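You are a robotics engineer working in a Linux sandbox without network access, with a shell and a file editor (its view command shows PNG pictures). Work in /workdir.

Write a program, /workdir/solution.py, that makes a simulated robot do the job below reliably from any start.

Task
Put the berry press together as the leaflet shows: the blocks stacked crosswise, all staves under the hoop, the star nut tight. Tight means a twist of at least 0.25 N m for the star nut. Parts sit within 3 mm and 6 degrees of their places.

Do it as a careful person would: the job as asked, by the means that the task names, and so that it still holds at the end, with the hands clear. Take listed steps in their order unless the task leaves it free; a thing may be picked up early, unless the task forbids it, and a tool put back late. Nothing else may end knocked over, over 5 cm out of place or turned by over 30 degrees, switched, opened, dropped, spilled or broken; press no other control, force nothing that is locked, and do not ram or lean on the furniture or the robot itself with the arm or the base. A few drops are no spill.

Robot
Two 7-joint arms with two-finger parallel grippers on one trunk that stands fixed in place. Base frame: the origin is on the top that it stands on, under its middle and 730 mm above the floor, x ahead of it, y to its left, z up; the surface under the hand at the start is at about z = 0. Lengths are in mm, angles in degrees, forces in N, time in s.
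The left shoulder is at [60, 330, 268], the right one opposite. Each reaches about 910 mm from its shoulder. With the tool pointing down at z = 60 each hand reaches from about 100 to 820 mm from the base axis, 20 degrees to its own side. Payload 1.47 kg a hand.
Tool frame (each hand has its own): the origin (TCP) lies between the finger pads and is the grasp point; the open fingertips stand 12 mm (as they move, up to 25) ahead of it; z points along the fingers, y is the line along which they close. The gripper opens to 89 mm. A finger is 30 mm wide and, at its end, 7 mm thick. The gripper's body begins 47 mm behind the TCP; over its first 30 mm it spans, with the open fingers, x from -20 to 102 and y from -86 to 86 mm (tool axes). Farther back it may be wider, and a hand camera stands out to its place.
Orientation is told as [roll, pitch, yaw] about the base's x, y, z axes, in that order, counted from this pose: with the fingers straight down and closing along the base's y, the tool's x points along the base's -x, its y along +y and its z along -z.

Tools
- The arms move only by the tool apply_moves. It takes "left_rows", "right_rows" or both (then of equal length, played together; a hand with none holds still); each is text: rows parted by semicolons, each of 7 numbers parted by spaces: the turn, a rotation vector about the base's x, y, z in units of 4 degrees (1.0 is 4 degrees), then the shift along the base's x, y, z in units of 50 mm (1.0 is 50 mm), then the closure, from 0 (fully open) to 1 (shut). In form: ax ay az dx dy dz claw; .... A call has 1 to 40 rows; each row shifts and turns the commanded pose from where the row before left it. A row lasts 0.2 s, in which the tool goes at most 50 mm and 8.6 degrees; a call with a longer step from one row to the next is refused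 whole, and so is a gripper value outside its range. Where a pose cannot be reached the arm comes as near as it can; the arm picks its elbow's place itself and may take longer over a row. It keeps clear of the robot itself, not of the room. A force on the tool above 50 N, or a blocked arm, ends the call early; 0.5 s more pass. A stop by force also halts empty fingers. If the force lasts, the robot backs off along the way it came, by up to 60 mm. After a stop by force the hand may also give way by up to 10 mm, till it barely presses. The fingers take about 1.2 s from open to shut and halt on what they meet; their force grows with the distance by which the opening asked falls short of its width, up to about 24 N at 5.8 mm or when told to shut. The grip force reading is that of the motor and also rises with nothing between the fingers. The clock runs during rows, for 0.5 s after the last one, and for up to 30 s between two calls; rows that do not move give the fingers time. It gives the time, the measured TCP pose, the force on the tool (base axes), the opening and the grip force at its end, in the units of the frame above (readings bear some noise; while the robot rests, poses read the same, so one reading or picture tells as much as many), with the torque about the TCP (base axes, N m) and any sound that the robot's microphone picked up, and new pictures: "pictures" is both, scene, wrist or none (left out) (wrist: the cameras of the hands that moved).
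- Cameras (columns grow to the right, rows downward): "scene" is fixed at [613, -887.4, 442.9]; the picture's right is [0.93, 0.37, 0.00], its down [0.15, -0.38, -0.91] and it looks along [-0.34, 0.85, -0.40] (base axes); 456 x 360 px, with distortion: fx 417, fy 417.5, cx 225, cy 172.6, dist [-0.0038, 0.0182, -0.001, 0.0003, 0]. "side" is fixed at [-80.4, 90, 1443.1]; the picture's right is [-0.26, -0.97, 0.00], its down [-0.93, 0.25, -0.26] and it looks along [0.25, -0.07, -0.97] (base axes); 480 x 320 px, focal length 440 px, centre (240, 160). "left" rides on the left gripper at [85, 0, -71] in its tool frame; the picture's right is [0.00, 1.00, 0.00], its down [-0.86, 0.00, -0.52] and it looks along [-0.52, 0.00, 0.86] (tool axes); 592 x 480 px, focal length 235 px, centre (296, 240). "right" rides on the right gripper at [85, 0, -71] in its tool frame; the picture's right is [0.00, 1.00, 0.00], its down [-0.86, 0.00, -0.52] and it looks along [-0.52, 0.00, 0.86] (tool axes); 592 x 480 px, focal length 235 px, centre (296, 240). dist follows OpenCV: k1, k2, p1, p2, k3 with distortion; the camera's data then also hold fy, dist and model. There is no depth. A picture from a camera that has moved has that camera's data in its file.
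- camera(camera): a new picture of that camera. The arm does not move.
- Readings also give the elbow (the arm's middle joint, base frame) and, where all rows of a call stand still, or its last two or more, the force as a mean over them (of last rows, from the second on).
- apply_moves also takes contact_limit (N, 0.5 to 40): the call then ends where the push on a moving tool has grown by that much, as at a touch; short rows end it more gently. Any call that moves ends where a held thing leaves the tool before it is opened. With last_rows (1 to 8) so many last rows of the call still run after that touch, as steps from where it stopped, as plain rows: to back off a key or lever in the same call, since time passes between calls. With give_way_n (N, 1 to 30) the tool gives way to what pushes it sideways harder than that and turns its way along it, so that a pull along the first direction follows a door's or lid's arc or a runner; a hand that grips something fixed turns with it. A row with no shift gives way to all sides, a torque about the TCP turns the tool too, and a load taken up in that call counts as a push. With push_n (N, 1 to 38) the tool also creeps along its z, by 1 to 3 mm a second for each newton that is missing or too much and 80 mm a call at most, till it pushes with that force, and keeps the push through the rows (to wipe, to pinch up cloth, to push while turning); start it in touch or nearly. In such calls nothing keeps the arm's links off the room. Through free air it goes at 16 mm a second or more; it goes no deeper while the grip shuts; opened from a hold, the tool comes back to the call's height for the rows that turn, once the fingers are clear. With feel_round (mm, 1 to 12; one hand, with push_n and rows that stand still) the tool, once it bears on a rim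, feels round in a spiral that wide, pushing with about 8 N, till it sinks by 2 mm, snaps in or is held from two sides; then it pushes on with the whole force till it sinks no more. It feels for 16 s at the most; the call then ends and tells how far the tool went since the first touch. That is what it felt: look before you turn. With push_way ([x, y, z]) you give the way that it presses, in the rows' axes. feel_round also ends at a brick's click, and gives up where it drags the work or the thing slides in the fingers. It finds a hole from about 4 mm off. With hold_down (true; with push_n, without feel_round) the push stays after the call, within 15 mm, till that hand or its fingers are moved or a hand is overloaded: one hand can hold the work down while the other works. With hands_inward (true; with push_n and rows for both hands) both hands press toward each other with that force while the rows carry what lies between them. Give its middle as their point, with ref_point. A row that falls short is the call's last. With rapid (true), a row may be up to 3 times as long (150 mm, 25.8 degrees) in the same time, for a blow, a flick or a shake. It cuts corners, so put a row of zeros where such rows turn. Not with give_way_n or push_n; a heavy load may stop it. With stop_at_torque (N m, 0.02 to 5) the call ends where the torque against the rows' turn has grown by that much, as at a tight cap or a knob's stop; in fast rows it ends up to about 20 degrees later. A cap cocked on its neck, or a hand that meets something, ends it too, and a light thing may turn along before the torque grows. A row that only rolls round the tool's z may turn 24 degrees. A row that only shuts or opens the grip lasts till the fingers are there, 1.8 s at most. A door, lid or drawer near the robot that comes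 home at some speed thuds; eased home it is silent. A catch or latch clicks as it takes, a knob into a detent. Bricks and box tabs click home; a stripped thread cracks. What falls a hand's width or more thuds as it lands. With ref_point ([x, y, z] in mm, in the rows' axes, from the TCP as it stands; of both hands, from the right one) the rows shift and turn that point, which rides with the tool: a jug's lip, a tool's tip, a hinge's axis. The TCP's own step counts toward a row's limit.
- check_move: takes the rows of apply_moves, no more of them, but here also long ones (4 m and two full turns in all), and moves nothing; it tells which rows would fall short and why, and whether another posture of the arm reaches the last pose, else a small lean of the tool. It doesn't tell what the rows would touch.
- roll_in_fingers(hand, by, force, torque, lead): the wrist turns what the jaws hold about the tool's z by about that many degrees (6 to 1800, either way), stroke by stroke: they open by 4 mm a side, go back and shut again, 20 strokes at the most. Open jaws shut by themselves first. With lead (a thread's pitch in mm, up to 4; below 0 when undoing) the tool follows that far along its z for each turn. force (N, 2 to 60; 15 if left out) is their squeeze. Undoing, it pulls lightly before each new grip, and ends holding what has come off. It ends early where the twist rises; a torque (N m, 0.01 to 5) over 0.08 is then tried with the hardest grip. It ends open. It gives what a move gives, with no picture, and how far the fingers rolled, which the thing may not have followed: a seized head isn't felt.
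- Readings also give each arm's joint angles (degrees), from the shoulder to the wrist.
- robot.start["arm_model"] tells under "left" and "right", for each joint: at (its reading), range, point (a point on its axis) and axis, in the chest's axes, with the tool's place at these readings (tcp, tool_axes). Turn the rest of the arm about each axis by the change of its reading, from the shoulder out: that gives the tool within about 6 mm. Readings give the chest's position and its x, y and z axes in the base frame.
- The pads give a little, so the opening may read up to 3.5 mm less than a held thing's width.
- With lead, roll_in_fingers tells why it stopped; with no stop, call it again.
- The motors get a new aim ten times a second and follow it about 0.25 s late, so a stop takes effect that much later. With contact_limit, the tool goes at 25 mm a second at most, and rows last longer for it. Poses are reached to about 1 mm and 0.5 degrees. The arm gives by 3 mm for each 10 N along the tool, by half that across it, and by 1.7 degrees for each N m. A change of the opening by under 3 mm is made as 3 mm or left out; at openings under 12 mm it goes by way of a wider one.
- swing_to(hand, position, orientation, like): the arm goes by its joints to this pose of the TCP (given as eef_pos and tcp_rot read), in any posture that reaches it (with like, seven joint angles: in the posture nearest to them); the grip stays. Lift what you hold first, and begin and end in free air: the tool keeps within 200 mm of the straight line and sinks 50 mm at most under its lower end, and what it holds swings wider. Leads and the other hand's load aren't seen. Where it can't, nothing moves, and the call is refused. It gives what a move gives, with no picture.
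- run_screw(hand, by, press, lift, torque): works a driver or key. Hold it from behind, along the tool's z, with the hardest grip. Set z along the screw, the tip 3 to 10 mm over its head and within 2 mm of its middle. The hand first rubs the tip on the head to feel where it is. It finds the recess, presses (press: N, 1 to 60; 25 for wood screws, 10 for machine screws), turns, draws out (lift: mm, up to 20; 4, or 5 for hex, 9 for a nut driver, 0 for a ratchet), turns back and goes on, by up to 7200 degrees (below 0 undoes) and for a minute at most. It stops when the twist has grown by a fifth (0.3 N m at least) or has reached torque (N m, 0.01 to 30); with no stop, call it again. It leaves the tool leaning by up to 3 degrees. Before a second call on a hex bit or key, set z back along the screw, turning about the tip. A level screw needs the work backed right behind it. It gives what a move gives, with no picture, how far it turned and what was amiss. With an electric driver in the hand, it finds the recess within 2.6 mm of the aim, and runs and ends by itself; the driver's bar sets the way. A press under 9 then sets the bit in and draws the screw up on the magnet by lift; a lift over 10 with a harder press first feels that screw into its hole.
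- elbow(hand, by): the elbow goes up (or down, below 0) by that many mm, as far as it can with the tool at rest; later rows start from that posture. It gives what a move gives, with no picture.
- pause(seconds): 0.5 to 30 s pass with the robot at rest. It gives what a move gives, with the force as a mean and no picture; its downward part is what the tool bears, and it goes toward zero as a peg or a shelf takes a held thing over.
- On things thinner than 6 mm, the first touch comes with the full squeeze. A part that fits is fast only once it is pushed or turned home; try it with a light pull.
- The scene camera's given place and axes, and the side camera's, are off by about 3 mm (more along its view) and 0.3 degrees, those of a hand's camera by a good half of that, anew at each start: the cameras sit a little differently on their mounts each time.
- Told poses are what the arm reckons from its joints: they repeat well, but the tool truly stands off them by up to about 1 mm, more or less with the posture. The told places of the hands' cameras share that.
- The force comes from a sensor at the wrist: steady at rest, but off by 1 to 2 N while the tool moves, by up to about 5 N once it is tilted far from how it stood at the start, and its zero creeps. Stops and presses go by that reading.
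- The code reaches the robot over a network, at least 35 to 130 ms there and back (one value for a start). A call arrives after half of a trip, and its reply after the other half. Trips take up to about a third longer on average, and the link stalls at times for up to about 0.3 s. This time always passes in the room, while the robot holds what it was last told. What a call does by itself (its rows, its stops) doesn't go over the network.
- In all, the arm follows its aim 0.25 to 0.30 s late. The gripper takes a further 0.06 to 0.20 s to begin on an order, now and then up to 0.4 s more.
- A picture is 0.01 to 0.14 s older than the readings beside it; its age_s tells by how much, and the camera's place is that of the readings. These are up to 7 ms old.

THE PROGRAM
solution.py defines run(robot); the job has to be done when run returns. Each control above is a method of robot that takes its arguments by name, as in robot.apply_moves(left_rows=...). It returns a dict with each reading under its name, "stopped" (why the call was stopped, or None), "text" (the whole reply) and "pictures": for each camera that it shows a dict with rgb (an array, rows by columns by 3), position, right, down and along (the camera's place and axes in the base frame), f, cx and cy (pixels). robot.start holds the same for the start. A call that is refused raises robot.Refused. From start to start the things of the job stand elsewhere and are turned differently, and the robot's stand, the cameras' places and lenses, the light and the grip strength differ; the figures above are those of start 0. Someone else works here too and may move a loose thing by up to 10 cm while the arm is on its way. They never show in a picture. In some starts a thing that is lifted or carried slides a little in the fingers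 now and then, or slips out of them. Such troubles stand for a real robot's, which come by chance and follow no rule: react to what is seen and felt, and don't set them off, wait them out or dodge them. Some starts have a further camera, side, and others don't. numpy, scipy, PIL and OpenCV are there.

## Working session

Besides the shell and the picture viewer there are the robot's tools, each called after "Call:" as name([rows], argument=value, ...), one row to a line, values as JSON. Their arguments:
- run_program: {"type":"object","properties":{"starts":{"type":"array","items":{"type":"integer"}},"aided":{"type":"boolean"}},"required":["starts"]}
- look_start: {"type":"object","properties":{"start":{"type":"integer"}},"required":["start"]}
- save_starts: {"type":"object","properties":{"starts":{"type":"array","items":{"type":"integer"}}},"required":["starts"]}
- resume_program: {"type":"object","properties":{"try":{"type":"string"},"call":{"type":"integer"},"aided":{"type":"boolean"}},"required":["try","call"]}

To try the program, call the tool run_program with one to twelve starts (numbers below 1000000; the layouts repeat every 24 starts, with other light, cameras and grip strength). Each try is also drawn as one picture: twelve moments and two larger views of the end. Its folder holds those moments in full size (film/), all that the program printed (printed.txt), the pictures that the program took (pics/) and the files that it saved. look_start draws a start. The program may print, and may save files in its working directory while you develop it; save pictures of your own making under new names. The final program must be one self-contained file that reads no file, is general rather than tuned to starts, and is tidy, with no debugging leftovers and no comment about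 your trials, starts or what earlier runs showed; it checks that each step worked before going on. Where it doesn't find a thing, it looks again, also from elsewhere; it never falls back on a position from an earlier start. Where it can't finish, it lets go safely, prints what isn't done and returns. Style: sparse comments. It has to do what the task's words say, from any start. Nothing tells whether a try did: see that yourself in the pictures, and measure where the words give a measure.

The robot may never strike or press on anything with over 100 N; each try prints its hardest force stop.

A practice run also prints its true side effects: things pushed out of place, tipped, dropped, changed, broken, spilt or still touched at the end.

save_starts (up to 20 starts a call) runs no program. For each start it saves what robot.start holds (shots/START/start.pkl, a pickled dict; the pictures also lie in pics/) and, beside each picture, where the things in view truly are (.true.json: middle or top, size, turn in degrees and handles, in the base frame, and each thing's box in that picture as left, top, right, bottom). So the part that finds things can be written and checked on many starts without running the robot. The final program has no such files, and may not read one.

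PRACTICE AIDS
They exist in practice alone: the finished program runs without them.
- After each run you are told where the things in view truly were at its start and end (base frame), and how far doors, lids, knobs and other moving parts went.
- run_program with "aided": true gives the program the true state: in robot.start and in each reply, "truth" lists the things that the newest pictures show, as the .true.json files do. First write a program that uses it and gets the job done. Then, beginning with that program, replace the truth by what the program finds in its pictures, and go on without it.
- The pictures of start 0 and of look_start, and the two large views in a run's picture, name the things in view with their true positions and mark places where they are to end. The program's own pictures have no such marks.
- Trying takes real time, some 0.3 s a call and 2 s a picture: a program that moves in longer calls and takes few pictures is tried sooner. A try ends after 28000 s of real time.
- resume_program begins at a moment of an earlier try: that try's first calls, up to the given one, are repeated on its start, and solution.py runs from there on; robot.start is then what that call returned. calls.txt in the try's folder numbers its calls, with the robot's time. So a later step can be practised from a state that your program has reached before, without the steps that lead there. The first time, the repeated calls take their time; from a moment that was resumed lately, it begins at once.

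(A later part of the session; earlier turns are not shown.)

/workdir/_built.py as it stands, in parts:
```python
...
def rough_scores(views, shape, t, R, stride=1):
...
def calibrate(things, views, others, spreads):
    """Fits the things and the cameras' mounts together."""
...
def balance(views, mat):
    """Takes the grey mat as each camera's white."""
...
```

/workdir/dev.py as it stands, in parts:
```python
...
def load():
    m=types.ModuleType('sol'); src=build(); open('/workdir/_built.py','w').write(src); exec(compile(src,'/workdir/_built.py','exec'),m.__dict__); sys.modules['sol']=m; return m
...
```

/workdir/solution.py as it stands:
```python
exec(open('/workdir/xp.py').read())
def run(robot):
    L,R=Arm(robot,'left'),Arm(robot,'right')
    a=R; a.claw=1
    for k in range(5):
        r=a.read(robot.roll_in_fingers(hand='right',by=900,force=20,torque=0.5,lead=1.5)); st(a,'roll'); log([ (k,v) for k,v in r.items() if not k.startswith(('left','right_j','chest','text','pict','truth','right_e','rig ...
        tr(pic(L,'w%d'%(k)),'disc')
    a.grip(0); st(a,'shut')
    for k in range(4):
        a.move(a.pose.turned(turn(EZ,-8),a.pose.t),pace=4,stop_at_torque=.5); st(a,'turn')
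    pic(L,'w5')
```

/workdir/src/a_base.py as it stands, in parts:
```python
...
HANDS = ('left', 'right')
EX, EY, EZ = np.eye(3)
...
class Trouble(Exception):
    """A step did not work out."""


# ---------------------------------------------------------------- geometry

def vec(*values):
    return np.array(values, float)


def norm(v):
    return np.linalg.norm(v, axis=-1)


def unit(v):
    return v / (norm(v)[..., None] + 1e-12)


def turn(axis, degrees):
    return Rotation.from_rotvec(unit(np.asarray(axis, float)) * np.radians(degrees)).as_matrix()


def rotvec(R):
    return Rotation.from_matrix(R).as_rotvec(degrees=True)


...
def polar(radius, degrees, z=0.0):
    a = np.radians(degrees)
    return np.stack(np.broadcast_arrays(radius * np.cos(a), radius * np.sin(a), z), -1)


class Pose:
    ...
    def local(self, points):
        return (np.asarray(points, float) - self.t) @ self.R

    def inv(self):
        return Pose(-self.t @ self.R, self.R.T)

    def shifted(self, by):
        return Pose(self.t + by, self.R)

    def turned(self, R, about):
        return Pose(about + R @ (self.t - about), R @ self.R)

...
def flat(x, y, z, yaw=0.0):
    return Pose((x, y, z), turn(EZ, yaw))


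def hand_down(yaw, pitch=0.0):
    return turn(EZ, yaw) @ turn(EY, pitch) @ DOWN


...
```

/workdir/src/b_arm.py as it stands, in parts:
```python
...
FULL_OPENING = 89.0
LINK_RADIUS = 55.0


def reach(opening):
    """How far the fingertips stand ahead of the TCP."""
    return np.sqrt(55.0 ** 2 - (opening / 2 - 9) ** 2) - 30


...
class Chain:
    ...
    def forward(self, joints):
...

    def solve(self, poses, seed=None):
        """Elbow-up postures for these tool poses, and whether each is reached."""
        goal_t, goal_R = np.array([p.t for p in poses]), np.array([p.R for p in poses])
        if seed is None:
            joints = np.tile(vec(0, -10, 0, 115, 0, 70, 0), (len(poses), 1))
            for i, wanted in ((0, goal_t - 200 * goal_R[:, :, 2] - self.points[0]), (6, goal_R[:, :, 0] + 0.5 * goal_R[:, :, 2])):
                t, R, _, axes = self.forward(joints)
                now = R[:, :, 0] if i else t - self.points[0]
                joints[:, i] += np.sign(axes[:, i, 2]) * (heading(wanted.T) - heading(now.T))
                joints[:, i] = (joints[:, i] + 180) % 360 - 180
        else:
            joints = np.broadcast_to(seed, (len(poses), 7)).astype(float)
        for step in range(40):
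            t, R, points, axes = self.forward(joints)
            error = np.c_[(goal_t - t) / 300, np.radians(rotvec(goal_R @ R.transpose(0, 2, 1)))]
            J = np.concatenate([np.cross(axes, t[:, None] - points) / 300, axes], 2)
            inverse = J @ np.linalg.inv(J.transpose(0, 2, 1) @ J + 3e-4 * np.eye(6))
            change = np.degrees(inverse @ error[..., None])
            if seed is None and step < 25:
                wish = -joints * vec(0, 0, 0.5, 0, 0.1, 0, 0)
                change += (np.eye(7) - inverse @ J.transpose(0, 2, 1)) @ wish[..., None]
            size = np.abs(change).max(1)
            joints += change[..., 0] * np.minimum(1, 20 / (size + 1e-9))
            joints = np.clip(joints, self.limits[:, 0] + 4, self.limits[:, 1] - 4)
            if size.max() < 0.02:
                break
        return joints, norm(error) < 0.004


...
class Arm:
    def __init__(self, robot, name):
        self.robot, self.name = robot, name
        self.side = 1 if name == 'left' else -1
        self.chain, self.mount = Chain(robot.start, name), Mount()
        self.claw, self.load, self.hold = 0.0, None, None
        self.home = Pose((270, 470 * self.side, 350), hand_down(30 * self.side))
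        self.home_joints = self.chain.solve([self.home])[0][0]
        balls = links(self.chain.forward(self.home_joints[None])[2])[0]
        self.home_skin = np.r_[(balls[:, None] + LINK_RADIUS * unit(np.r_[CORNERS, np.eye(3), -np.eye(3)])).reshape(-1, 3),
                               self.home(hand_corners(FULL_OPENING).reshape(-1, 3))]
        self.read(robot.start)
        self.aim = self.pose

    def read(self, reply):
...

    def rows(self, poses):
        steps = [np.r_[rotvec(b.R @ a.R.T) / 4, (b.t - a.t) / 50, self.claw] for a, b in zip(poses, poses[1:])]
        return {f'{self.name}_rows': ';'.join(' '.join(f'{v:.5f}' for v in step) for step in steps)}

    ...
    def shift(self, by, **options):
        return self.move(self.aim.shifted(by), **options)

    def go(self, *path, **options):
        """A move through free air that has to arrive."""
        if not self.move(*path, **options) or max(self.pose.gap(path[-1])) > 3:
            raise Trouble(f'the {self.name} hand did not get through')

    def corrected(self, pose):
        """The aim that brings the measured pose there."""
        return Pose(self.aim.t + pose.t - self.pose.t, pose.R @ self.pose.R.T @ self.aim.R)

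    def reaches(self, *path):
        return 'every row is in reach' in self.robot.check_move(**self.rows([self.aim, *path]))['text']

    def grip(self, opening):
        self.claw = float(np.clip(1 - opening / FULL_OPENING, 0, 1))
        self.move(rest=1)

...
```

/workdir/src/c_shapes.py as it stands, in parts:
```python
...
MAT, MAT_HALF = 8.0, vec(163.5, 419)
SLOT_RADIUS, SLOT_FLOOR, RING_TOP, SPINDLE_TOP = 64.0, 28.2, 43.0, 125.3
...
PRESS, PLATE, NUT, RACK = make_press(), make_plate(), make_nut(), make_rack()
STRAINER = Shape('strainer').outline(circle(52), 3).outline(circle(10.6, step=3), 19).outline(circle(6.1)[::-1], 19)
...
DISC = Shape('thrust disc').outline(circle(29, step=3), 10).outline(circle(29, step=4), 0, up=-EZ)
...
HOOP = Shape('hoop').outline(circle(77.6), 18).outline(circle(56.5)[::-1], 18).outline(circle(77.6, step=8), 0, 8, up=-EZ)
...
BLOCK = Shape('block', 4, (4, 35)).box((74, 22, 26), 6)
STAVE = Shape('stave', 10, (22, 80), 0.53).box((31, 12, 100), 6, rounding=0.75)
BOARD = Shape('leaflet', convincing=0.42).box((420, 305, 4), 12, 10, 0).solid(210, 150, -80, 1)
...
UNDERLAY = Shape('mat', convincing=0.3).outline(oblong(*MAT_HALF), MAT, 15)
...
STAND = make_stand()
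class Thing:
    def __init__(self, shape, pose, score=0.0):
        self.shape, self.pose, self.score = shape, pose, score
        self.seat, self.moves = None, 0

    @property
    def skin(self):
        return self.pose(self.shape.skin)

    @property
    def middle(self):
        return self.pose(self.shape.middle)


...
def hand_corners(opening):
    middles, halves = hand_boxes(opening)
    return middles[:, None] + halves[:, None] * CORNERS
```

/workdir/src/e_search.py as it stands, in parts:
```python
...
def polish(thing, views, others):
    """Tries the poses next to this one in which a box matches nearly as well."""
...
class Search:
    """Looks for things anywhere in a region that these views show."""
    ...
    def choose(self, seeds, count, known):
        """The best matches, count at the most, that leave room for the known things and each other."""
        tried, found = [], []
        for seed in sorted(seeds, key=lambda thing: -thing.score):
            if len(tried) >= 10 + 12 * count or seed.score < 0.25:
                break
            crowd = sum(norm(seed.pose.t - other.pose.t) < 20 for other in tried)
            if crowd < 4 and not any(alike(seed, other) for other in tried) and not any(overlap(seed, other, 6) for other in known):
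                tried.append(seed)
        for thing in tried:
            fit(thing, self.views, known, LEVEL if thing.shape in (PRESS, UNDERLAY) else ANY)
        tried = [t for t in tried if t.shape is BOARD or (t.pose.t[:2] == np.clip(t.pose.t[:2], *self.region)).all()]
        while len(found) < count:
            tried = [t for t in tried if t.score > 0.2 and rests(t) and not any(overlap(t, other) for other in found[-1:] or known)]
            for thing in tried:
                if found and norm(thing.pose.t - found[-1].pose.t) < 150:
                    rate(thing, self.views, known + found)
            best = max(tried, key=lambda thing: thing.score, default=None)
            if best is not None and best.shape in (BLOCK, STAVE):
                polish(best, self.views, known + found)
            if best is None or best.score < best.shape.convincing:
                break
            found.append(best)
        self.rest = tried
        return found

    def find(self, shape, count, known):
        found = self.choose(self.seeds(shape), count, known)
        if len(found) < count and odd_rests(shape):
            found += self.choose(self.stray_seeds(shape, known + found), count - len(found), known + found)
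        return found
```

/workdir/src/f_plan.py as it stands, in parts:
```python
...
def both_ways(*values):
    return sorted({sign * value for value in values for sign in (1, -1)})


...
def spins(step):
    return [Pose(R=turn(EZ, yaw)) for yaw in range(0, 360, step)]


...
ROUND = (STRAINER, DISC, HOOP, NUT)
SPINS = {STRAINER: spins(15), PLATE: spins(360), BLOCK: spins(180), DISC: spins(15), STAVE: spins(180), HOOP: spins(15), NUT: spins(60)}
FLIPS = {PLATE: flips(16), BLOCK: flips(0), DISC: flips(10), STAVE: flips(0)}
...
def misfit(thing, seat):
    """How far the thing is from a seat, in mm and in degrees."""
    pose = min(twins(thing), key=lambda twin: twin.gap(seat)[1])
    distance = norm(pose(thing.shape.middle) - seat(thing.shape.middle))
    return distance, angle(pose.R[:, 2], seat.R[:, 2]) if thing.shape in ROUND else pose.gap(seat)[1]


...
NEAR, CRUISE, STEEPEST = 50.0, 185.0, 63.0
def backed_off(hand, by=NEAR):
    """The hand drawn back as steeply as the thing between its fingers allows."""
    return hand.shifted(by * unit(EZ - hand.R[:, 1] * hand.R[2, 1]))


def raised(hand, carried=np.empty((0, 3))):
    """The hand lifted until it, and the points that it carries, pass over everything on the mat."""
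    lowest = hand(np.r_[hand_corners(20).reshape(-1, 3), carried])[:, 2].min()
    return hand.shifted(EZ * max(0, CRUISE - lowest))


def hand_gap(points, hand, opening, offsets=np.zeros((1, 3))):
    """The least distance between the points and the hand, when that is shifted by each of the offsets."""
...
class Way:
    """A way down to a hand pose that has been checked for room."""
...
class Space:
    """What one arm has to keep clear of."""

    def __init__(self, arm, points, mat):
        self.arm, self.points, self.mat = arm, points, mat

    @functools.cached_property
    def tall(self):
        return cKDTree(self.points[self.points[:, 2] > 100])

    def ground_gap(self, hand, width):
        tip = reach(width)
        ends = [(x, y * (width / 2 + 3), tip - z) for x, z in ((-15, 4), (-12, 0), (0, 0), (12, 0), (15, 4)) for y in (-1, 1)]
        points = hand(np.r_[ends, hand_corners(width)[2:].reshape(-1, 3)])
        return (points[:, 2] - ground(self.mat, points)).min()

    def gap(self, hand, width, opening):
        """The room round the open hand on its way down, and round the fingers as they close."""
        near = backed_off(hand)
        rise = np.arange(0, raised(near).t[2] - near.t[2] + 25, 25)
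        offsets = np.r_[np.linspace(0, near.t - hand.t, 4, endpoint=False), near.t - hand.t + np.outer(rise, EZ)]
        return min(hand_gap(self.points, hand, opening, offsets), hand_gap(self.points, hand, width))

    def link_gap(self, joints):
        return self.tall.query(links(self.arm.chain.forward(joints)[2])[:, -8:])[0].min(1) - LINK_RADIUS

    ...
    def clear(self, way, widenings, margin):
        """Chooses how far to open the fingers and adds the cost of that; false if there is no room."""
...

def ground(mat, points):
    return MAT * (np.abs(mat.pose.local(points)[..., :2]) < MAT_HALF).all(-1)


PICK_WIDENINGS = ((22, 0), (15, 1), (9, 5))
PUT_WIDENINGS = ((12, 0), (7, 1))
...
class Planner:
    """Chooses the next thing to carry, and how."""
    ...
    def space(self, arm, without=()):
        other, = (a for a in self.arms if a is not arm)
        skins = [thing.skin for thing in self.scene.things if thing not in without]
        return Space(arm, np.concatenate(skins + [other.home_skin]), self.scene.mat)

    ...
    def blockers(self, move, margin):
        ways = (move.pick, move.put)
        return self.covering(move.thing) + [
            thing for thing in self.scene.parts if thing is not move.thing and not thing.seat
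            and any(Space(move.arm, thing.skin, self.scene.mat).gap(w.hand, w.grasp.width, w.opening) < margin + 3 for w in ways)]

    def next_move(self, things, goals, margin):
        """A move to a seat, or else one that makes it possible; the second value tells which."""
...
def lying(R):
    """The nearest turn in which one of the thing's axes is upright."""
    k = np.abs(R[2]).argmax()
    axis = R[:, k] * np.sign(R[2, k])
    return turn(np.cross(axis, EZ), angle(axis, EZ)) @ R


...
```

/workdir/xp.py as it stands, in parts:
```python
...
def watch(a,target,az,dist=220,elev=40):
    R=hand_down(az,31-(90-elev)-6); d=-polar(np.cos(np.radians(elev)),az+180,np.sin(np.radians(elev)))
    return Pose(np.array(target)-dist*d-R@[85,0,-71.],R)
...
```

```bash
cd /workdir
python - <<'E'
import re
p='src/f_plan.py'; s=open(p).read()
s=s.replace('''    def __init__(self, arm, points, mat):
        self.arm, self.points, self.mat = arm, points, mat
''','''    def __init__(self, arm, points, scene):
        self.arm, self.points, self.scene = arm, points, scene
''')
s=s.replace("ground(self.mat, points)).min()","self.scene.ground(points)).min()")
s=s.replace('''def ground(mat, points):
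    return MAT * (np.abs(mat.pose.local(points)[..., :2]) < MAT_HALF).all(-1)


''','')
s=s.replace("np.concatenate(skins + [other.home_skin]), self.scene.mat)","np.concatenate(skins + [other.home_skin]), self.scene)")
s=s.replace("Space(move.arm, thing.skin, self.scene.mat)","Space(move.arm, thing.skin, self.scene)")
s=s.replace("HOOP: spins(15), NUT","HOOP: spins(12), NUT")
open(p,'w').write(s)
p='src/e_search.py'; s=open(p).read()
s=s.replace("        self.rest = tried\n","")
open(p,'w').write(s)
p='src/b_arm.py'; s=open(p).read()
s=s.replace('''    def rows(self, poses):''','''    @property
    def carried(self):
        return self.hold(self.load.shape.skin) if self.load else np.empty((0, 3))

    def rows(self, poses):''')
s=s.replace('''    def solve(self, poses, seed=None):''','''    def pose(self, joints):
        t, R, _, _ = self.forward(joints[None])
        return Pose(t[0], R[0])

    def solve(self, poses, seed=None):''')
s=s.replace("LINK_RADIUS = 55.0\n","LINK_RADIUS = 55.0\nCAMERA = vec(85, 0, -71)\n")
open(p,'w').write(s)
E
cat > src/g_scene.py <<'E'
# ---------------------------------------------------------------- the scene

class Stage:
    """One step of the leaflet, with seats in the press's frame.

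    A part is lined up at hover over its seat and let go no higher than drop. A guided one has to enter something.
    """

    def __init__(self, name, shape, seats, hover, drop=2.5, guided=True):
        self.name, self.shape, self.seats = name, shape, seats
        self.hover, self.drop, self.guided = hover, drop, guided


class Goal(Pose):
    """Where a part is let go over its seat."""

    def __init__(self, pose, stage, seat):
        super().__init__(pose.t + stage.drop * EZ, pose.R)
        self.stage, self.seat = stage, seat


BLOCK_OFFSET = 21.0
STAGES = [Stage('strainer', STRAINER, [flat(0, 0, SLOT_FLOOR)], 104, 4),
          Stage('half plates', PLATE, [flat(0, 0, 31.6, yaw) for yaw in (-90, 90)], 23, 9),
          Stage('lower blocks', BLOCK, [flat(0, y, 60.6) for y in both_ways(BLOCK_OFFSET)], 10, guided=False),
          Stage('upper blocks', BLOCK, [flat(x, 0, 86.6, 90) for x in both_ways(BLOCK_OFFSET)], 10, guided=False),
          Stage('thrust disc', DISC, [flat(0, 0, 99.6)], 32, 5),
          Stage('staves', STAVE, [Pose(polar(SLOT_RADIUS, a, SLOT_FLOOR + 50), turn(EZ, a + 90)) for a in range(0, 360, 36)], 21, 5),
          Stage('hoop', HOOP, [flat(0, 0, SLOT_FLOOR + 85)], 22, 5),
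          Stage('star nut', NUT, [flat(0, 0, 109.6)], 22, 14.5)]
PARTS = (HOOP, STRAINER, DISC, PLATE, NUT, BLOCK, STAVE)


class Scene:
    def __init__(self):
        self.things = [Thing(STAND, Pose())]

    def all(self, shape):
        return [thing for thing in self.things if thing.shape is shape]

    def missing(self, shape):
        return shape.count - len(self.all(shape))

    @property
    def press(self):
        return self.all(PRESS)[0]

    @property
    def mat(self):
        return self.all(UNDERLAY)[0]

    @property
    def parts(self):
        return [thing for thing in self.things if thing.shape in PARTS]

    def ground(self, points):
        return MAT * (np.abs(self.mat.pose.local(points)[..., :2]) < MAT_HALF).all(-1)

    def open_seats(self, stage):
        return [seat for seat in stage.seats if not any(thing.seat is seat for thing in self.things)]

    def goals(self, stage):
        return [Goal(self.press.pose @ seat @ spin, stage, seat) for seat in self.open_seats(stage) for spin in SPINS[stage.shape]]

    def intruders(self):
        """The parts that lie in the press, but not in a seat; the topmost first."""
        inside = [thing for thing in self.parts if not thing.seat and norm(self.press.pose.local(thing.skin)[:, :2]).min() < 82]
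        return sorted(inside, key=lambda thing: -thing.middle[2])

    def shift_press(self, pose):
        change = pose @ self.press.pose.inv()
        for thing in self.things:
            if thing.seat or thing.shape is PRESS:
                thing.pose = change @ thing.pose
E
cat > src/h_pilot.py <<'E'
# ---------------------------------------------------------------- getting about

class Pilot:
    """Takes one arm at a time through free air, while the other waits out of the way."""

    DETOURS = vec((0, 0, 0), (0, 0, 50), (0, 0, 110), (-70, 0, 50), (70, 0, 50), (-70, 0, 130), (0, 0, 180))

    def __init__(self, planner):
        self.planner = planner

    @staticmethod
    def rise(arm):
        top = raised(arm.aim, arm.carried)
        if top.t[2] > arm.aim.t[2] + 8:
            arm.go(top)

    def park(self, arm):
        self.rise(arm)
        self.swing(arm, arm.home, arm.home_joints)

    def fly(self, arm, pose, joints=None):
        for other in self.planner.arms:
            if other is not arm:
                self.park(other)
        self.rise(arm)
        self.swing(arm, pose, arm.chain.solve([pose])[0][0] if joints is None else joints)

    @staticmethod
    def clearance(space, start, end):
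        """The room to spare when the joints turn evenly from one posture to the other."""
        arm = space.arm
        joints = np.linspace(start, end, 4 + int(np.abs(end - start).max() / 4))
        t, R, _, _ = arm.chain.forward(joints)
        corners = hand_corners(arm.opening)
        skin = np.r_[corners.reshape(-1, 3), corners.mean(1), arm.carried[::15]] @ R.transpose(0, 2, 1) + t[:, None]
        gaps = np.array([space.tall.query(skin)[0].min(1), space.link_gap(joints), skin[..., 2].min(1)])
        wanted = np.minimum(vec(30, 20, CRUISE - 15), np.minimum(gaps[:, 0], gaps[:, -1]) - 4)
        return (gaps.min(1) - wanted).min()

    def swing(self, arm, pose, joints, depth=3):
        if max(arm.pose.gap(pose)) < 2:
            return
        space = self.planner.space(arm, [arm.load])
        if self.clearance(space, arm.joints, joints) >= 0 and arm.swing(pose, joints):
            return
        middle = (arm.joints + joints) / 2
        poses = [arm.chain.pose(middle).shifted(by) for by in self.DETOURS]
        vias = [(min(self.clearance(space, arm.joints, via), self.clearance(space, via, joints), 0), via_pose, via)
                for via_pose, via, reached in zip(poses, *arm.chain.solve(poses, middle)) if reached]
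        if not depth or not vias:
            raise Trouble(f'no clear way for the {arm.name} arm')
        self.swing(arm, *max(vias, key=lambda via: via[0])[1:], depth - 1)
        self.swing(arm, pose, joints, depth - 1)
E
cat > src/i_watch.py <<'E'
# ---------------------------------------------------------------- keeping watch

def station(x, y, pitch, yaw=0.0):
    R = hand_down(yaw, pitch)
    return Pose(vec(x, y, 330) - R @ CAMERA, R)


def stations(rows, ys, yaw):
    """A round of places to look from, there and back along the rows, on either side."""
    return [station(x, side * y, pitch, side * yaw) for side in (1, -1)
            for k, (x, pitch) in enumerate(rows) for y in ys[::(-1) ** k]]


ROUNDS = [stations(((240, 35), (400, 12), (520, 25)), (410, 270, 130), 0),
          stations(((200, 40), (330, 30), (480, 15)), (480, 340, 200, 50), -30),
          stations(((280, 50), (420, -10)), (450, 300, 150, 20), 35)]
TABLE = vec(-90, -600), vec(800, 600)
UPRIGHT_SLIDE = vec(4, 4, 1, 0.01, 0.01, 4)
NUDGED = vec(3, 3, 2, 3, 3, 3)
HELD = vec(2, 0.8, 1.5, 0.7, 2, 0.7)
SLIPPED = vec(6, 0.8, 6, 2, 8, 2)


def there(thing):
    return thing.score > (0.21 if thing.shape is NUT else 0.32)


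class Watch:
    """Finds the things and keeps the scene up to date."""

    def __init__(self, arms, scene, pilot):
        self.arms, self.scene, self.pilot = arms, scene, pilot

    def tour(self, poses, arm=None):
        views = []
        for pose in poses:
            looker = arm or self.arms[int(pose.t[1] < 0)]
            (joints,), (reached,) = looker.chain.solve([raised(pose)])
            if reached and hand_gap(self.pilot.planner.space(looker).points, pose, FULL_OPENING) > 8:
                self.pilot.fly(looker, raised(pose), joints)
                if looker.opening < FULL_OPENING - 5:
                    looker.grip(FULL_OPENING)
                if pose.t[2] < looker.aim.t[2] - 3:
                    looker.go(pose, contact_limit=8)
                views.append(looker.look())
        return views

    def round_press(self, arm, sights, height=RING_TOP):
        """Views of the press, each from a distance, a slant and a bearing."""
        poses = []
        for distance, slant, bearing in sights:
            R = hand_down(bearing * arm.side, 23 - slant)
            eye = self.scene.press.pose(height * EZ) - distance * turn(EZ, bearing * arm.side) @ turn(EY, -slant) @ -EZ
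            poses.append(Pose(eye - R @ CAMERA, R))
        return self.tour(poses, arm)

    def survey(self):
        scene, views = self.scene, []
        for poses in ROUNDS:
            views += self.tour(poses)
            search = Search(views, TABLE)
            scene.things += self.find_press(search) if scene.missing(PRESS) else []
            scene.things += search.find(UNDERLAY, 1, scene.things) if scene.missing(UNDERLAY) else []
            if not scene.missing(PRESS) and not scene.missing(UNDERLAY):
                break
        else:
            raise Trouble('the press was not found')
        sights = (330, 0, 20), (230, 5, 30), (240, 35, -50), (230, 20, -110), (230, 10, 110), (320, 20, -60)
        close = [view for arm in self.arms[::-1] for view in self.round_press(arm, sights)]
        calibrate([scene.press], views + close, [], [LEVEL])
        balance(views, scene.mat)
        found = self.search(views)
        things = [thing for thing in scene.things if thing.shape is not STAND]
        scene.press.pose.t[2], scene.mat.pose.t[2] = MAT, 0
        calibrate(things, views + close, scene.things, [SLIDING if t.shape in (PRESS, UNDERLAY) else ANY for t in things])
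        for thing in found:
            self.settle(thing, views)
        if not self.complete():
            self.find_missing(rounds=ROUNDS[1:], views=views)

    def find_press(self, search):
        """The press, turned so that its spout matches too."""
        found = search.find(PRESS, 1, [thing for thing in self.scene.things if thing.shape is STAND])
        rivals = [Thing(PRESS, press.pose @ spin) for press in found for spin in spins(36)]
        for rival in rivals:
            fit(rival, search.views, (), LEVEL, (4, 3, 2))
        return sorted(rivals, key=lambda rival: rival.score)[-1:]

    def complete(self):
        return not any(self.scene.missing(shape) for shape in (RACK, BOARD, *PARTS))

    def search(self, views):
        """Adds the missing things that these views show."""
        scene = self.scene
        middle = scene.mat.pose.t[:2]
        search, count = Search(views, (middle - (400, 480), middle + (345, 480))), len(scene.things)
        for shape in (RACK, BOARD, *PARTS):
            if scene.missing(shape):
                scene.things += search.find(shape, scene.missing(shape), scene.things)
        return scene.things[count:]

    def settle(self, thing, views):
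        """Refines the pose, and lays the thing level if it looks so."""
        others = [other for other in self.scene.things if other is not thing]
        fit(thing, views, others, NUDGED, (3, 2, 2))
        if thing.shape is BLOCK:
            polish(thing, views, others)
        righting = lying(thing.pose.R) @ thing.pose.R.T
        thing.level = False
        if norm(rotvec(righting)) < 4:
            rival = Thing(thing.shape, thing.pose.turned(righting, thing.middle))
            drop = rival.skin[:, 2].min() - self.scene.ground(rival.skin).max()
            rival.pose = rival.pose.shifted(-EZ * drop * (abs(drop) < 3))
            fit(rival, views, others, UPRIGHT_SLIDE * (1, 1, 0.2, 1, 1, 1), (3, 2, 2))
            if rival.score > thing.score - 0.025:
                thing.pose, thing.score, thing.level = rival.pose, rival.score, True

    def gone(self, views, skip=()):
        """The loose things that these views should show, and don't."""
        gone = []
        for thing in self.scene.things:
            near = [view for view in views if norm(view.pose.t - thing.middle) < 400]
            if near and not thing.seat and thing not in skip and thing.shape not in (STAND, UNDERLAY, BOARD):
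                probe = Thing(thing.shape, thing.pose)
                match = fit(probe, near, [other for other in self.scene.things if other is not thing], NUDGED / 3, (3, 2, 2))
                if match.coverage > 0.25 and not there(probe):
                    gone.append(thing)
        return gone

    def confirm(self, arm, view):
        gone = self.gone([view], [arm.load])
        if gone:
            raise Lost(gone)

    def refine(self, thing, views):
        fit(thing, views, self.scene.things, UPRIGHT_SLIDE if thing.level else NUDGED, (6, 5, 4, 3, 2, 2))
        if not there(thing):
            raise Lost([thing])

    def refine_press(self, views):
        press = self.scene.press
        probe = Thing(PRESS, press.pose)
        fit(probe, views, [thing for thing in self.scene.things if thing is not press], SLIDING, (5, 4, 3, 2, 2))
        if not there(probe):
            raise Lost([press])
        self.scene.shift_press(probe.pose)

    def follow_load(self, arm, view):
        """Finds how the load sits in the fingers, also after it has slid."""
        thing, tool = arm.load, view.tool
        others = [other for other in self.scene.things if other is not thing]
        fit(thing, [view], others, HELD, (5, 4, 3, 3, 2, 2), tool.R)
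        pads = tool(EZ * (reach(arm.opening) - 10))
        slips = [thing.pose.turned(turn(tool.R[:, 1], a), pads).shifted(tool.R @ vec(x, 0, z))
                 for x in range(-12, 13, 2) for z in range(-6, 22, 3) for a in range(-30, 31, 3)]
        scores = rough_scores([view], thing.shape, np.array([p.t for p in slips]), np.array([p.R for p in slips]))
        best = thing.score + 0.08
        for k in np.argsort(-scores)[:6]:
            rival = Thing(thing.shape, slips[k])
            fit(rival, [view], others, SLIPPED, (5, 4, 3, 2, 2), tool.R)
            if rival.score > best:
                thing.pose, thing.score, best = rival.pose, rival.score, rival.score
        arm.hold = tool.inv() @ thing.pose

    def find_missing(self, places=(), rounds=ROUNDS, views=()):
        """Looks over the table for what has moved or is missing: near these places first, then all over, then from elsewhere."""
        tours = list(rounds)
        if len(places):
            near = [pose for pose in tours[0] if norm(np.array(places)[:, :2] - pose(CAMERA)[:2]).min() < 250]
            tours[:1] = near, [pose for pose in tours[0] if pose not in near]
        views = list(views)
        for poses in tours:
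            views += self.tour(poses)
            gone = self.gone(views)
            if self.scene.press in gone:
                for press in self.find_press(Search(views, TABLE)):
                    self.scene.shift_press(Pose((*press.pose.t[:2], MAT), press.pose.R))
            self.scene.things = [thing for thing in self.scene.things if thing not in gone or thing.shape is PRESS]
            for thing in self.search(views) if len(views) > 2 else ():
                self.settle(thing, views)
            if self.complete():
                return
E
cat > src/j_job.py <<'E'
# ---------------------------------------------------------------- the job

PECKS = np.r_[[vec(0, 0, 0)], polar(1.5, np.arange(0, 360, 60)), polar(2.8, np.arange(15, 375, 45))]
GOOD_FIT = 2.2, 4.5


class Job:
    def __init__(self, robot):
        self.robot, self.scene = robot, Scene()
        self.arms = [Arm(robot, name) for name in HANDS]
        self.planner = Planner(self.arms, self.scene)
        self.pilot = Pilot(self.planner)
        self.watch = Watch(self.arms, self.scene, self.pilot)
        self.tight = False

    def undone(self):
        return [stage for stage in STAGES if self.scene.open_seats(stage)]

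    def work(self):
        self.watch.survey()
        setbacks = 0
        while self.undone():
            try:
                self.carry(self.plan(self.undone()[0]))
            except Trouble as trouble:
                setbacks += 1
                if setbacks > 25:
                    raise
                self.recover(trouble)

    def plan(self, stage):
        scene, planner = self.scene, self.planner
        things = [thing for thing in scene.all(stage.shape) if not thing.seat]
        if not things:
            raise Lost([])
        intruders = scene.intruders()
        for margin in (3, 1, -1):
            if intruders:
                move = planner.clear_press(intruders, stage, margin)
            else:
                move = planner.next_move(things, scene.goals(stage), margin)
            if move:
                return move
        planner.shunned.clear()
        raise Lost(intruders or things)

    def carry(self, move):
        arm, way = move.arm, move.put
        self.pick(move)
        goals = self.scene.goals(way.pose.stage) if isinstance(way.pose, Goal) else []
        for attempt in range(5):
            if self.put(arm, way):
                return
            way = self.planner.put_down(arm, goals if attempt < 3 else [])
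        raise Trouble(f'the {move.thing.shape.name} could not be put down')

    def pick(self, move):
        arm, thing, way = move.arm, move.thing, move.pick
        width = way.grasp.width
        thing.pose = way.pose
        self.pilot.fly(arm, way.top, way.joints)
        arm.grip(way.opening)
        views = [arm.look()]
        self.watch.confirm(arm, views[0])
        self.planner.shunned.append((arm, way.hand))
        if not arm.reaches(backed_off(way.hand), way.hand):
            raise Trouble(f'the {thing.shape.name} is out of reach this way')
        arm.go(backed_off(way.hand), contact_limit=8)
        views.append(arm.look())
        self.watch.refine(thing, views)
        hand = thing.pose @ way.grasp.pose
        if self.planner.space(arm, [thing]).gap(hand, width, way.opening) < min(0, way.gap - 1):
            raise Trouble(f'no room for the fingers at the {thing.shape.name}')
        arm.move(backed_off(hand, 35), backed_off(hand, 15), hand, pace=(5, 5, 2), contact_limit=4)
        if arm.pose.gap(hand)[0] > 3:
            raise Lost([thing])
        arm.grip(0)
        if not -5 < arm.opening - width < 3:
            arm.grip(way.opening)
            raise Lost([thing])
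        arm.load, arm.hold, arm.width = thing, arm.pose.inv() @ thing.pose, arm.opening
        arm.hold.t[1] = way.grasp.pose.inv().t[1]
        thing.seat, thing.moves = None, thing.moves + 1
        near = backed_off(arm.aim)
        arm.go(backed_off(arm.aim, 25), near, raised(near, arm.carried), pace=(5, 15, 25))
        self.planner.shunned.pop()

    def put(self, arm, way):
        """Sets the load down; false if that has to be planned anew."""
        thing, goal = arm.load, way.pose
        stage = goal.stage if isinstance(goal, Goal) else ASIDE
        if thing.shape is NUT and stage is not ASIDE:
            way = wound_back(way)
        self.pilot.fly(arm, way.top, way.joints)
        target = self.line_up(arm, way, stage)
        if not target or not self.lower(arm, target, stage):
            arm.shift(EZ * 10, pace=3)
            return False
        if thing.shape is NUT and stage is not ASIDE:
            self.screw_on(arm, goal.seat)
        else:
            self.release(arm, way, target)
            self.check(arm, thing, goal.seat if stage is not ASIDE else None)
        return True

    def line_up(self, arm, way, stage):
        """Brings the load over its place by sight, and gives the pose that it is to have there."""
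        thing, press = arm.load, self.scene.press
        target = way.pose.shifted(-EZ * stage.drop)
        in_press = press.pose.inv() @ target
        space = self.planner.space(arm, [thing])
        for look in range(4):
            view = arm.look()
            self.watch.follow_load(arm, view)
            if not look:
                self.watch.confirm(arm, view)
            if stage is not ASIDE and look:
                self.watch.refine_press([view])
                target = press.pose @ in_press
            hand = target @ arm.hold.inv()
            lowest = hand.shifted(EZ * stage.drop)
            if max(lowest.gap(way.hand)) > 2.5:
                if space.gap(lowest, way.grasp.width, way.opening) < 0 or space.ground_gap(lowest, way.grasp.width) < 0:
                    return None
            hover = hand.shifted(EZ * stage.hover)
            if not look and not arm.reaches(hover, hand):
                self.planner.shunned.append((arm, way.hand))
                return None
            error = max(arm.pose.gap(hover))
            if error > 0.4:
                arm.go(arm.corrected(hover), contact_limit=8)
            if error < 1.5:
                break
        return target

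    def lower(self, arm, target, stage):
        """Feels the load down into its place, trying all round where it catches on an edge."""
        tare, start = arm.force, arm.aim
        floor = start.t[2] - (arm.load.pose.t[2] - target.t[2]) - 8
        for peck in PECKS:
            if peck.any():
                above = arm.aim.shifted(EZ * 2.5)
                arm.go(above, Pose((*(start.t + peck)[:2], above.t[2]), start.R), pace=3)
            while True:
                before = arm.pose.t[2]
                free = arm.shift(EZ * (floor - arm.aim.t[2]), pace=1.2, contact_limit=3.5)
                self.hold_on(arm)
                side = (arm.force - tare) * (1, 1, 0)
                if norm(side) > 1.5:
                    arm.shift(unit(side) * min(1.5, norm(side) / 5))
                if free or arm.load.pose.t[2] - target.t[2] < stage.drop:
                    return True
                if before - arm.pose.t[2] < 1 or norm(side) < 1.5 and peck.any():
                    break
            if not stage.guided:
                return True
        arm.go(Pose((*arm.aim.t[:2], start.t[2]), start.R), pace=5)
        return False

    @staticmethod
    def hold_on(arm):
        if arm.opening < arm.width - 5:
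            raise Trouble(f'the {arm.load.shape.name} has slipped out')

    @staticmethod
    def release(arm, way, target):
        thing = arm.load
        thing.pose = thing.pose.shifted(EZ * (target.t[2] - thing.pose.t[2]))
        arm.load = None
        arm.grip(way.opening)
        arm.go(backed_off(arm.aim, 25), backed_off(arm.aim), pace=(4, 10))

    def check(self, arm, thing, seat):
        """Looks how the thing has come to lie, and takes it as seated if it is close enough."""
        views, thing.level = [arm.look()], False
        for again in (True, False):
            self.watch.refine(thing, views)
            if seat:
                self.watch.refine_press(views)
                if np.less(misfit(thing, self.scene.press.pose @ seat), GOOD_FIT).all():
                    thing.seat = seat
                    return
            if again:
                self.pilot.rise(arm)
                views.append(arm.look())
        self.watch.settle(thing, views)

    def screw_on(self, arm, seat):
        nut = arm.load
        start = arm.pose
        for _ in range(7):
            if not arm.move(arm.aim.turned(turn(EZ, -40), nut.pose.t), push_n=4, stop_at_torque=0.3):
                break
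        held_at = arm.pose.t[2]
        arm.shift(EZ * 5, pace=1, contact_limit=4)
        if arm.pose.t[2] > held_at + 3:
            raise Trouble('the star nut did not take the thread')
        arm.load = None
        for _ in range(6):
            arm.read(self.robot.roll_in_fingers(hand=arm.name, by=900, force=20, torque=0.5, lead=1.5))
            if 'rose to the torque' in (arm.stopped or ''):
                self.tight = True
                break
        arm.aim, arm.claw = arm.pose, 1 - arm.opening / FULL_OPENING
        arm.go(backed_off(arm.aim), pace=8)
        nut.pose, nut.seat = self.scene.press.pose @ seat, seat

    def recover(self, trouble):
        """Frees the hands, and finds what is no longer where it was."""
        places = [thing.middle for thing in getattr(trouble, 'things', ())]
        for arm in self.arms:
            if arm.load:
                arm.grip(0)
                if arm.opening < arm.width - 5:
                    places.append(arm.load.middle)
                    self.scene.things.remove(arm.load)
                    arm.load = None
            self.pilot.rise(arm)
            if arm.load:
                self.put(arm, self.planner.put_down(arm, []))
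        if places or isinstance(trouble, Lost):
            self.watch.find_missing(places)


def wound_back(way):
    """The same way with the wrist turned back, so that it has nearly a whole turn ahead."""
    back = way.joints[6] + 155
    spin = turn(EZ, back), way.pose.t
    wound = Way(way.pose.turned(*spin), way.grasp, way.cost)
    wound.opening, wound.top, wound.joints = way.opening, way.top.turned(*spin), way.joints - back * np.eye(7)[6]
    return wound


ASIDE = Stage('aside', None, [], 12, 0, guided=False)


def run(robot):
    job = Job(robot)
    try:
        job.work()
    except Trouble as trouble:
        print(f'Stopped: {trouble}. Not done:', ', '.join(stage.name for stage in job.undone()))
    for arm in job.arms:
        job.pilot.park(arm)
E
python - <<'E'
p='/workdir/src/a_base.py'; s=open(p).read()
s=s.replace('''    """A step did not work out."""
''','''    """A step did not work out."""


class Lost(Trouble):
    """Things are not where, or as, they were thought to be."""

    def __init__(self, things):
        super().__init__('could not make out or take hold of: ' + (', '.join(thing.shape.name for thing in things) or 'a part'))
        self.things = things
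''')
open(p,'w').write(s)
p='/workdir/src/c_shapes.py'; s=open(p).read()
s=s.replace("self.seat, self.moves = None, 0","self.seat, self.moves, self.level = None, 0, False")
open(p,'w').write(s)
p='/workdir/src/b_arm.py'; s=open(p).read()
s=s.replace("self.claw, self.load, self.hold = 0.0, None, None","self.claw, self.load, self.hold, self.width = 0.0, None, None, 0.0")
open(p,'w').write(s)
E
```

```text
(no output)
```

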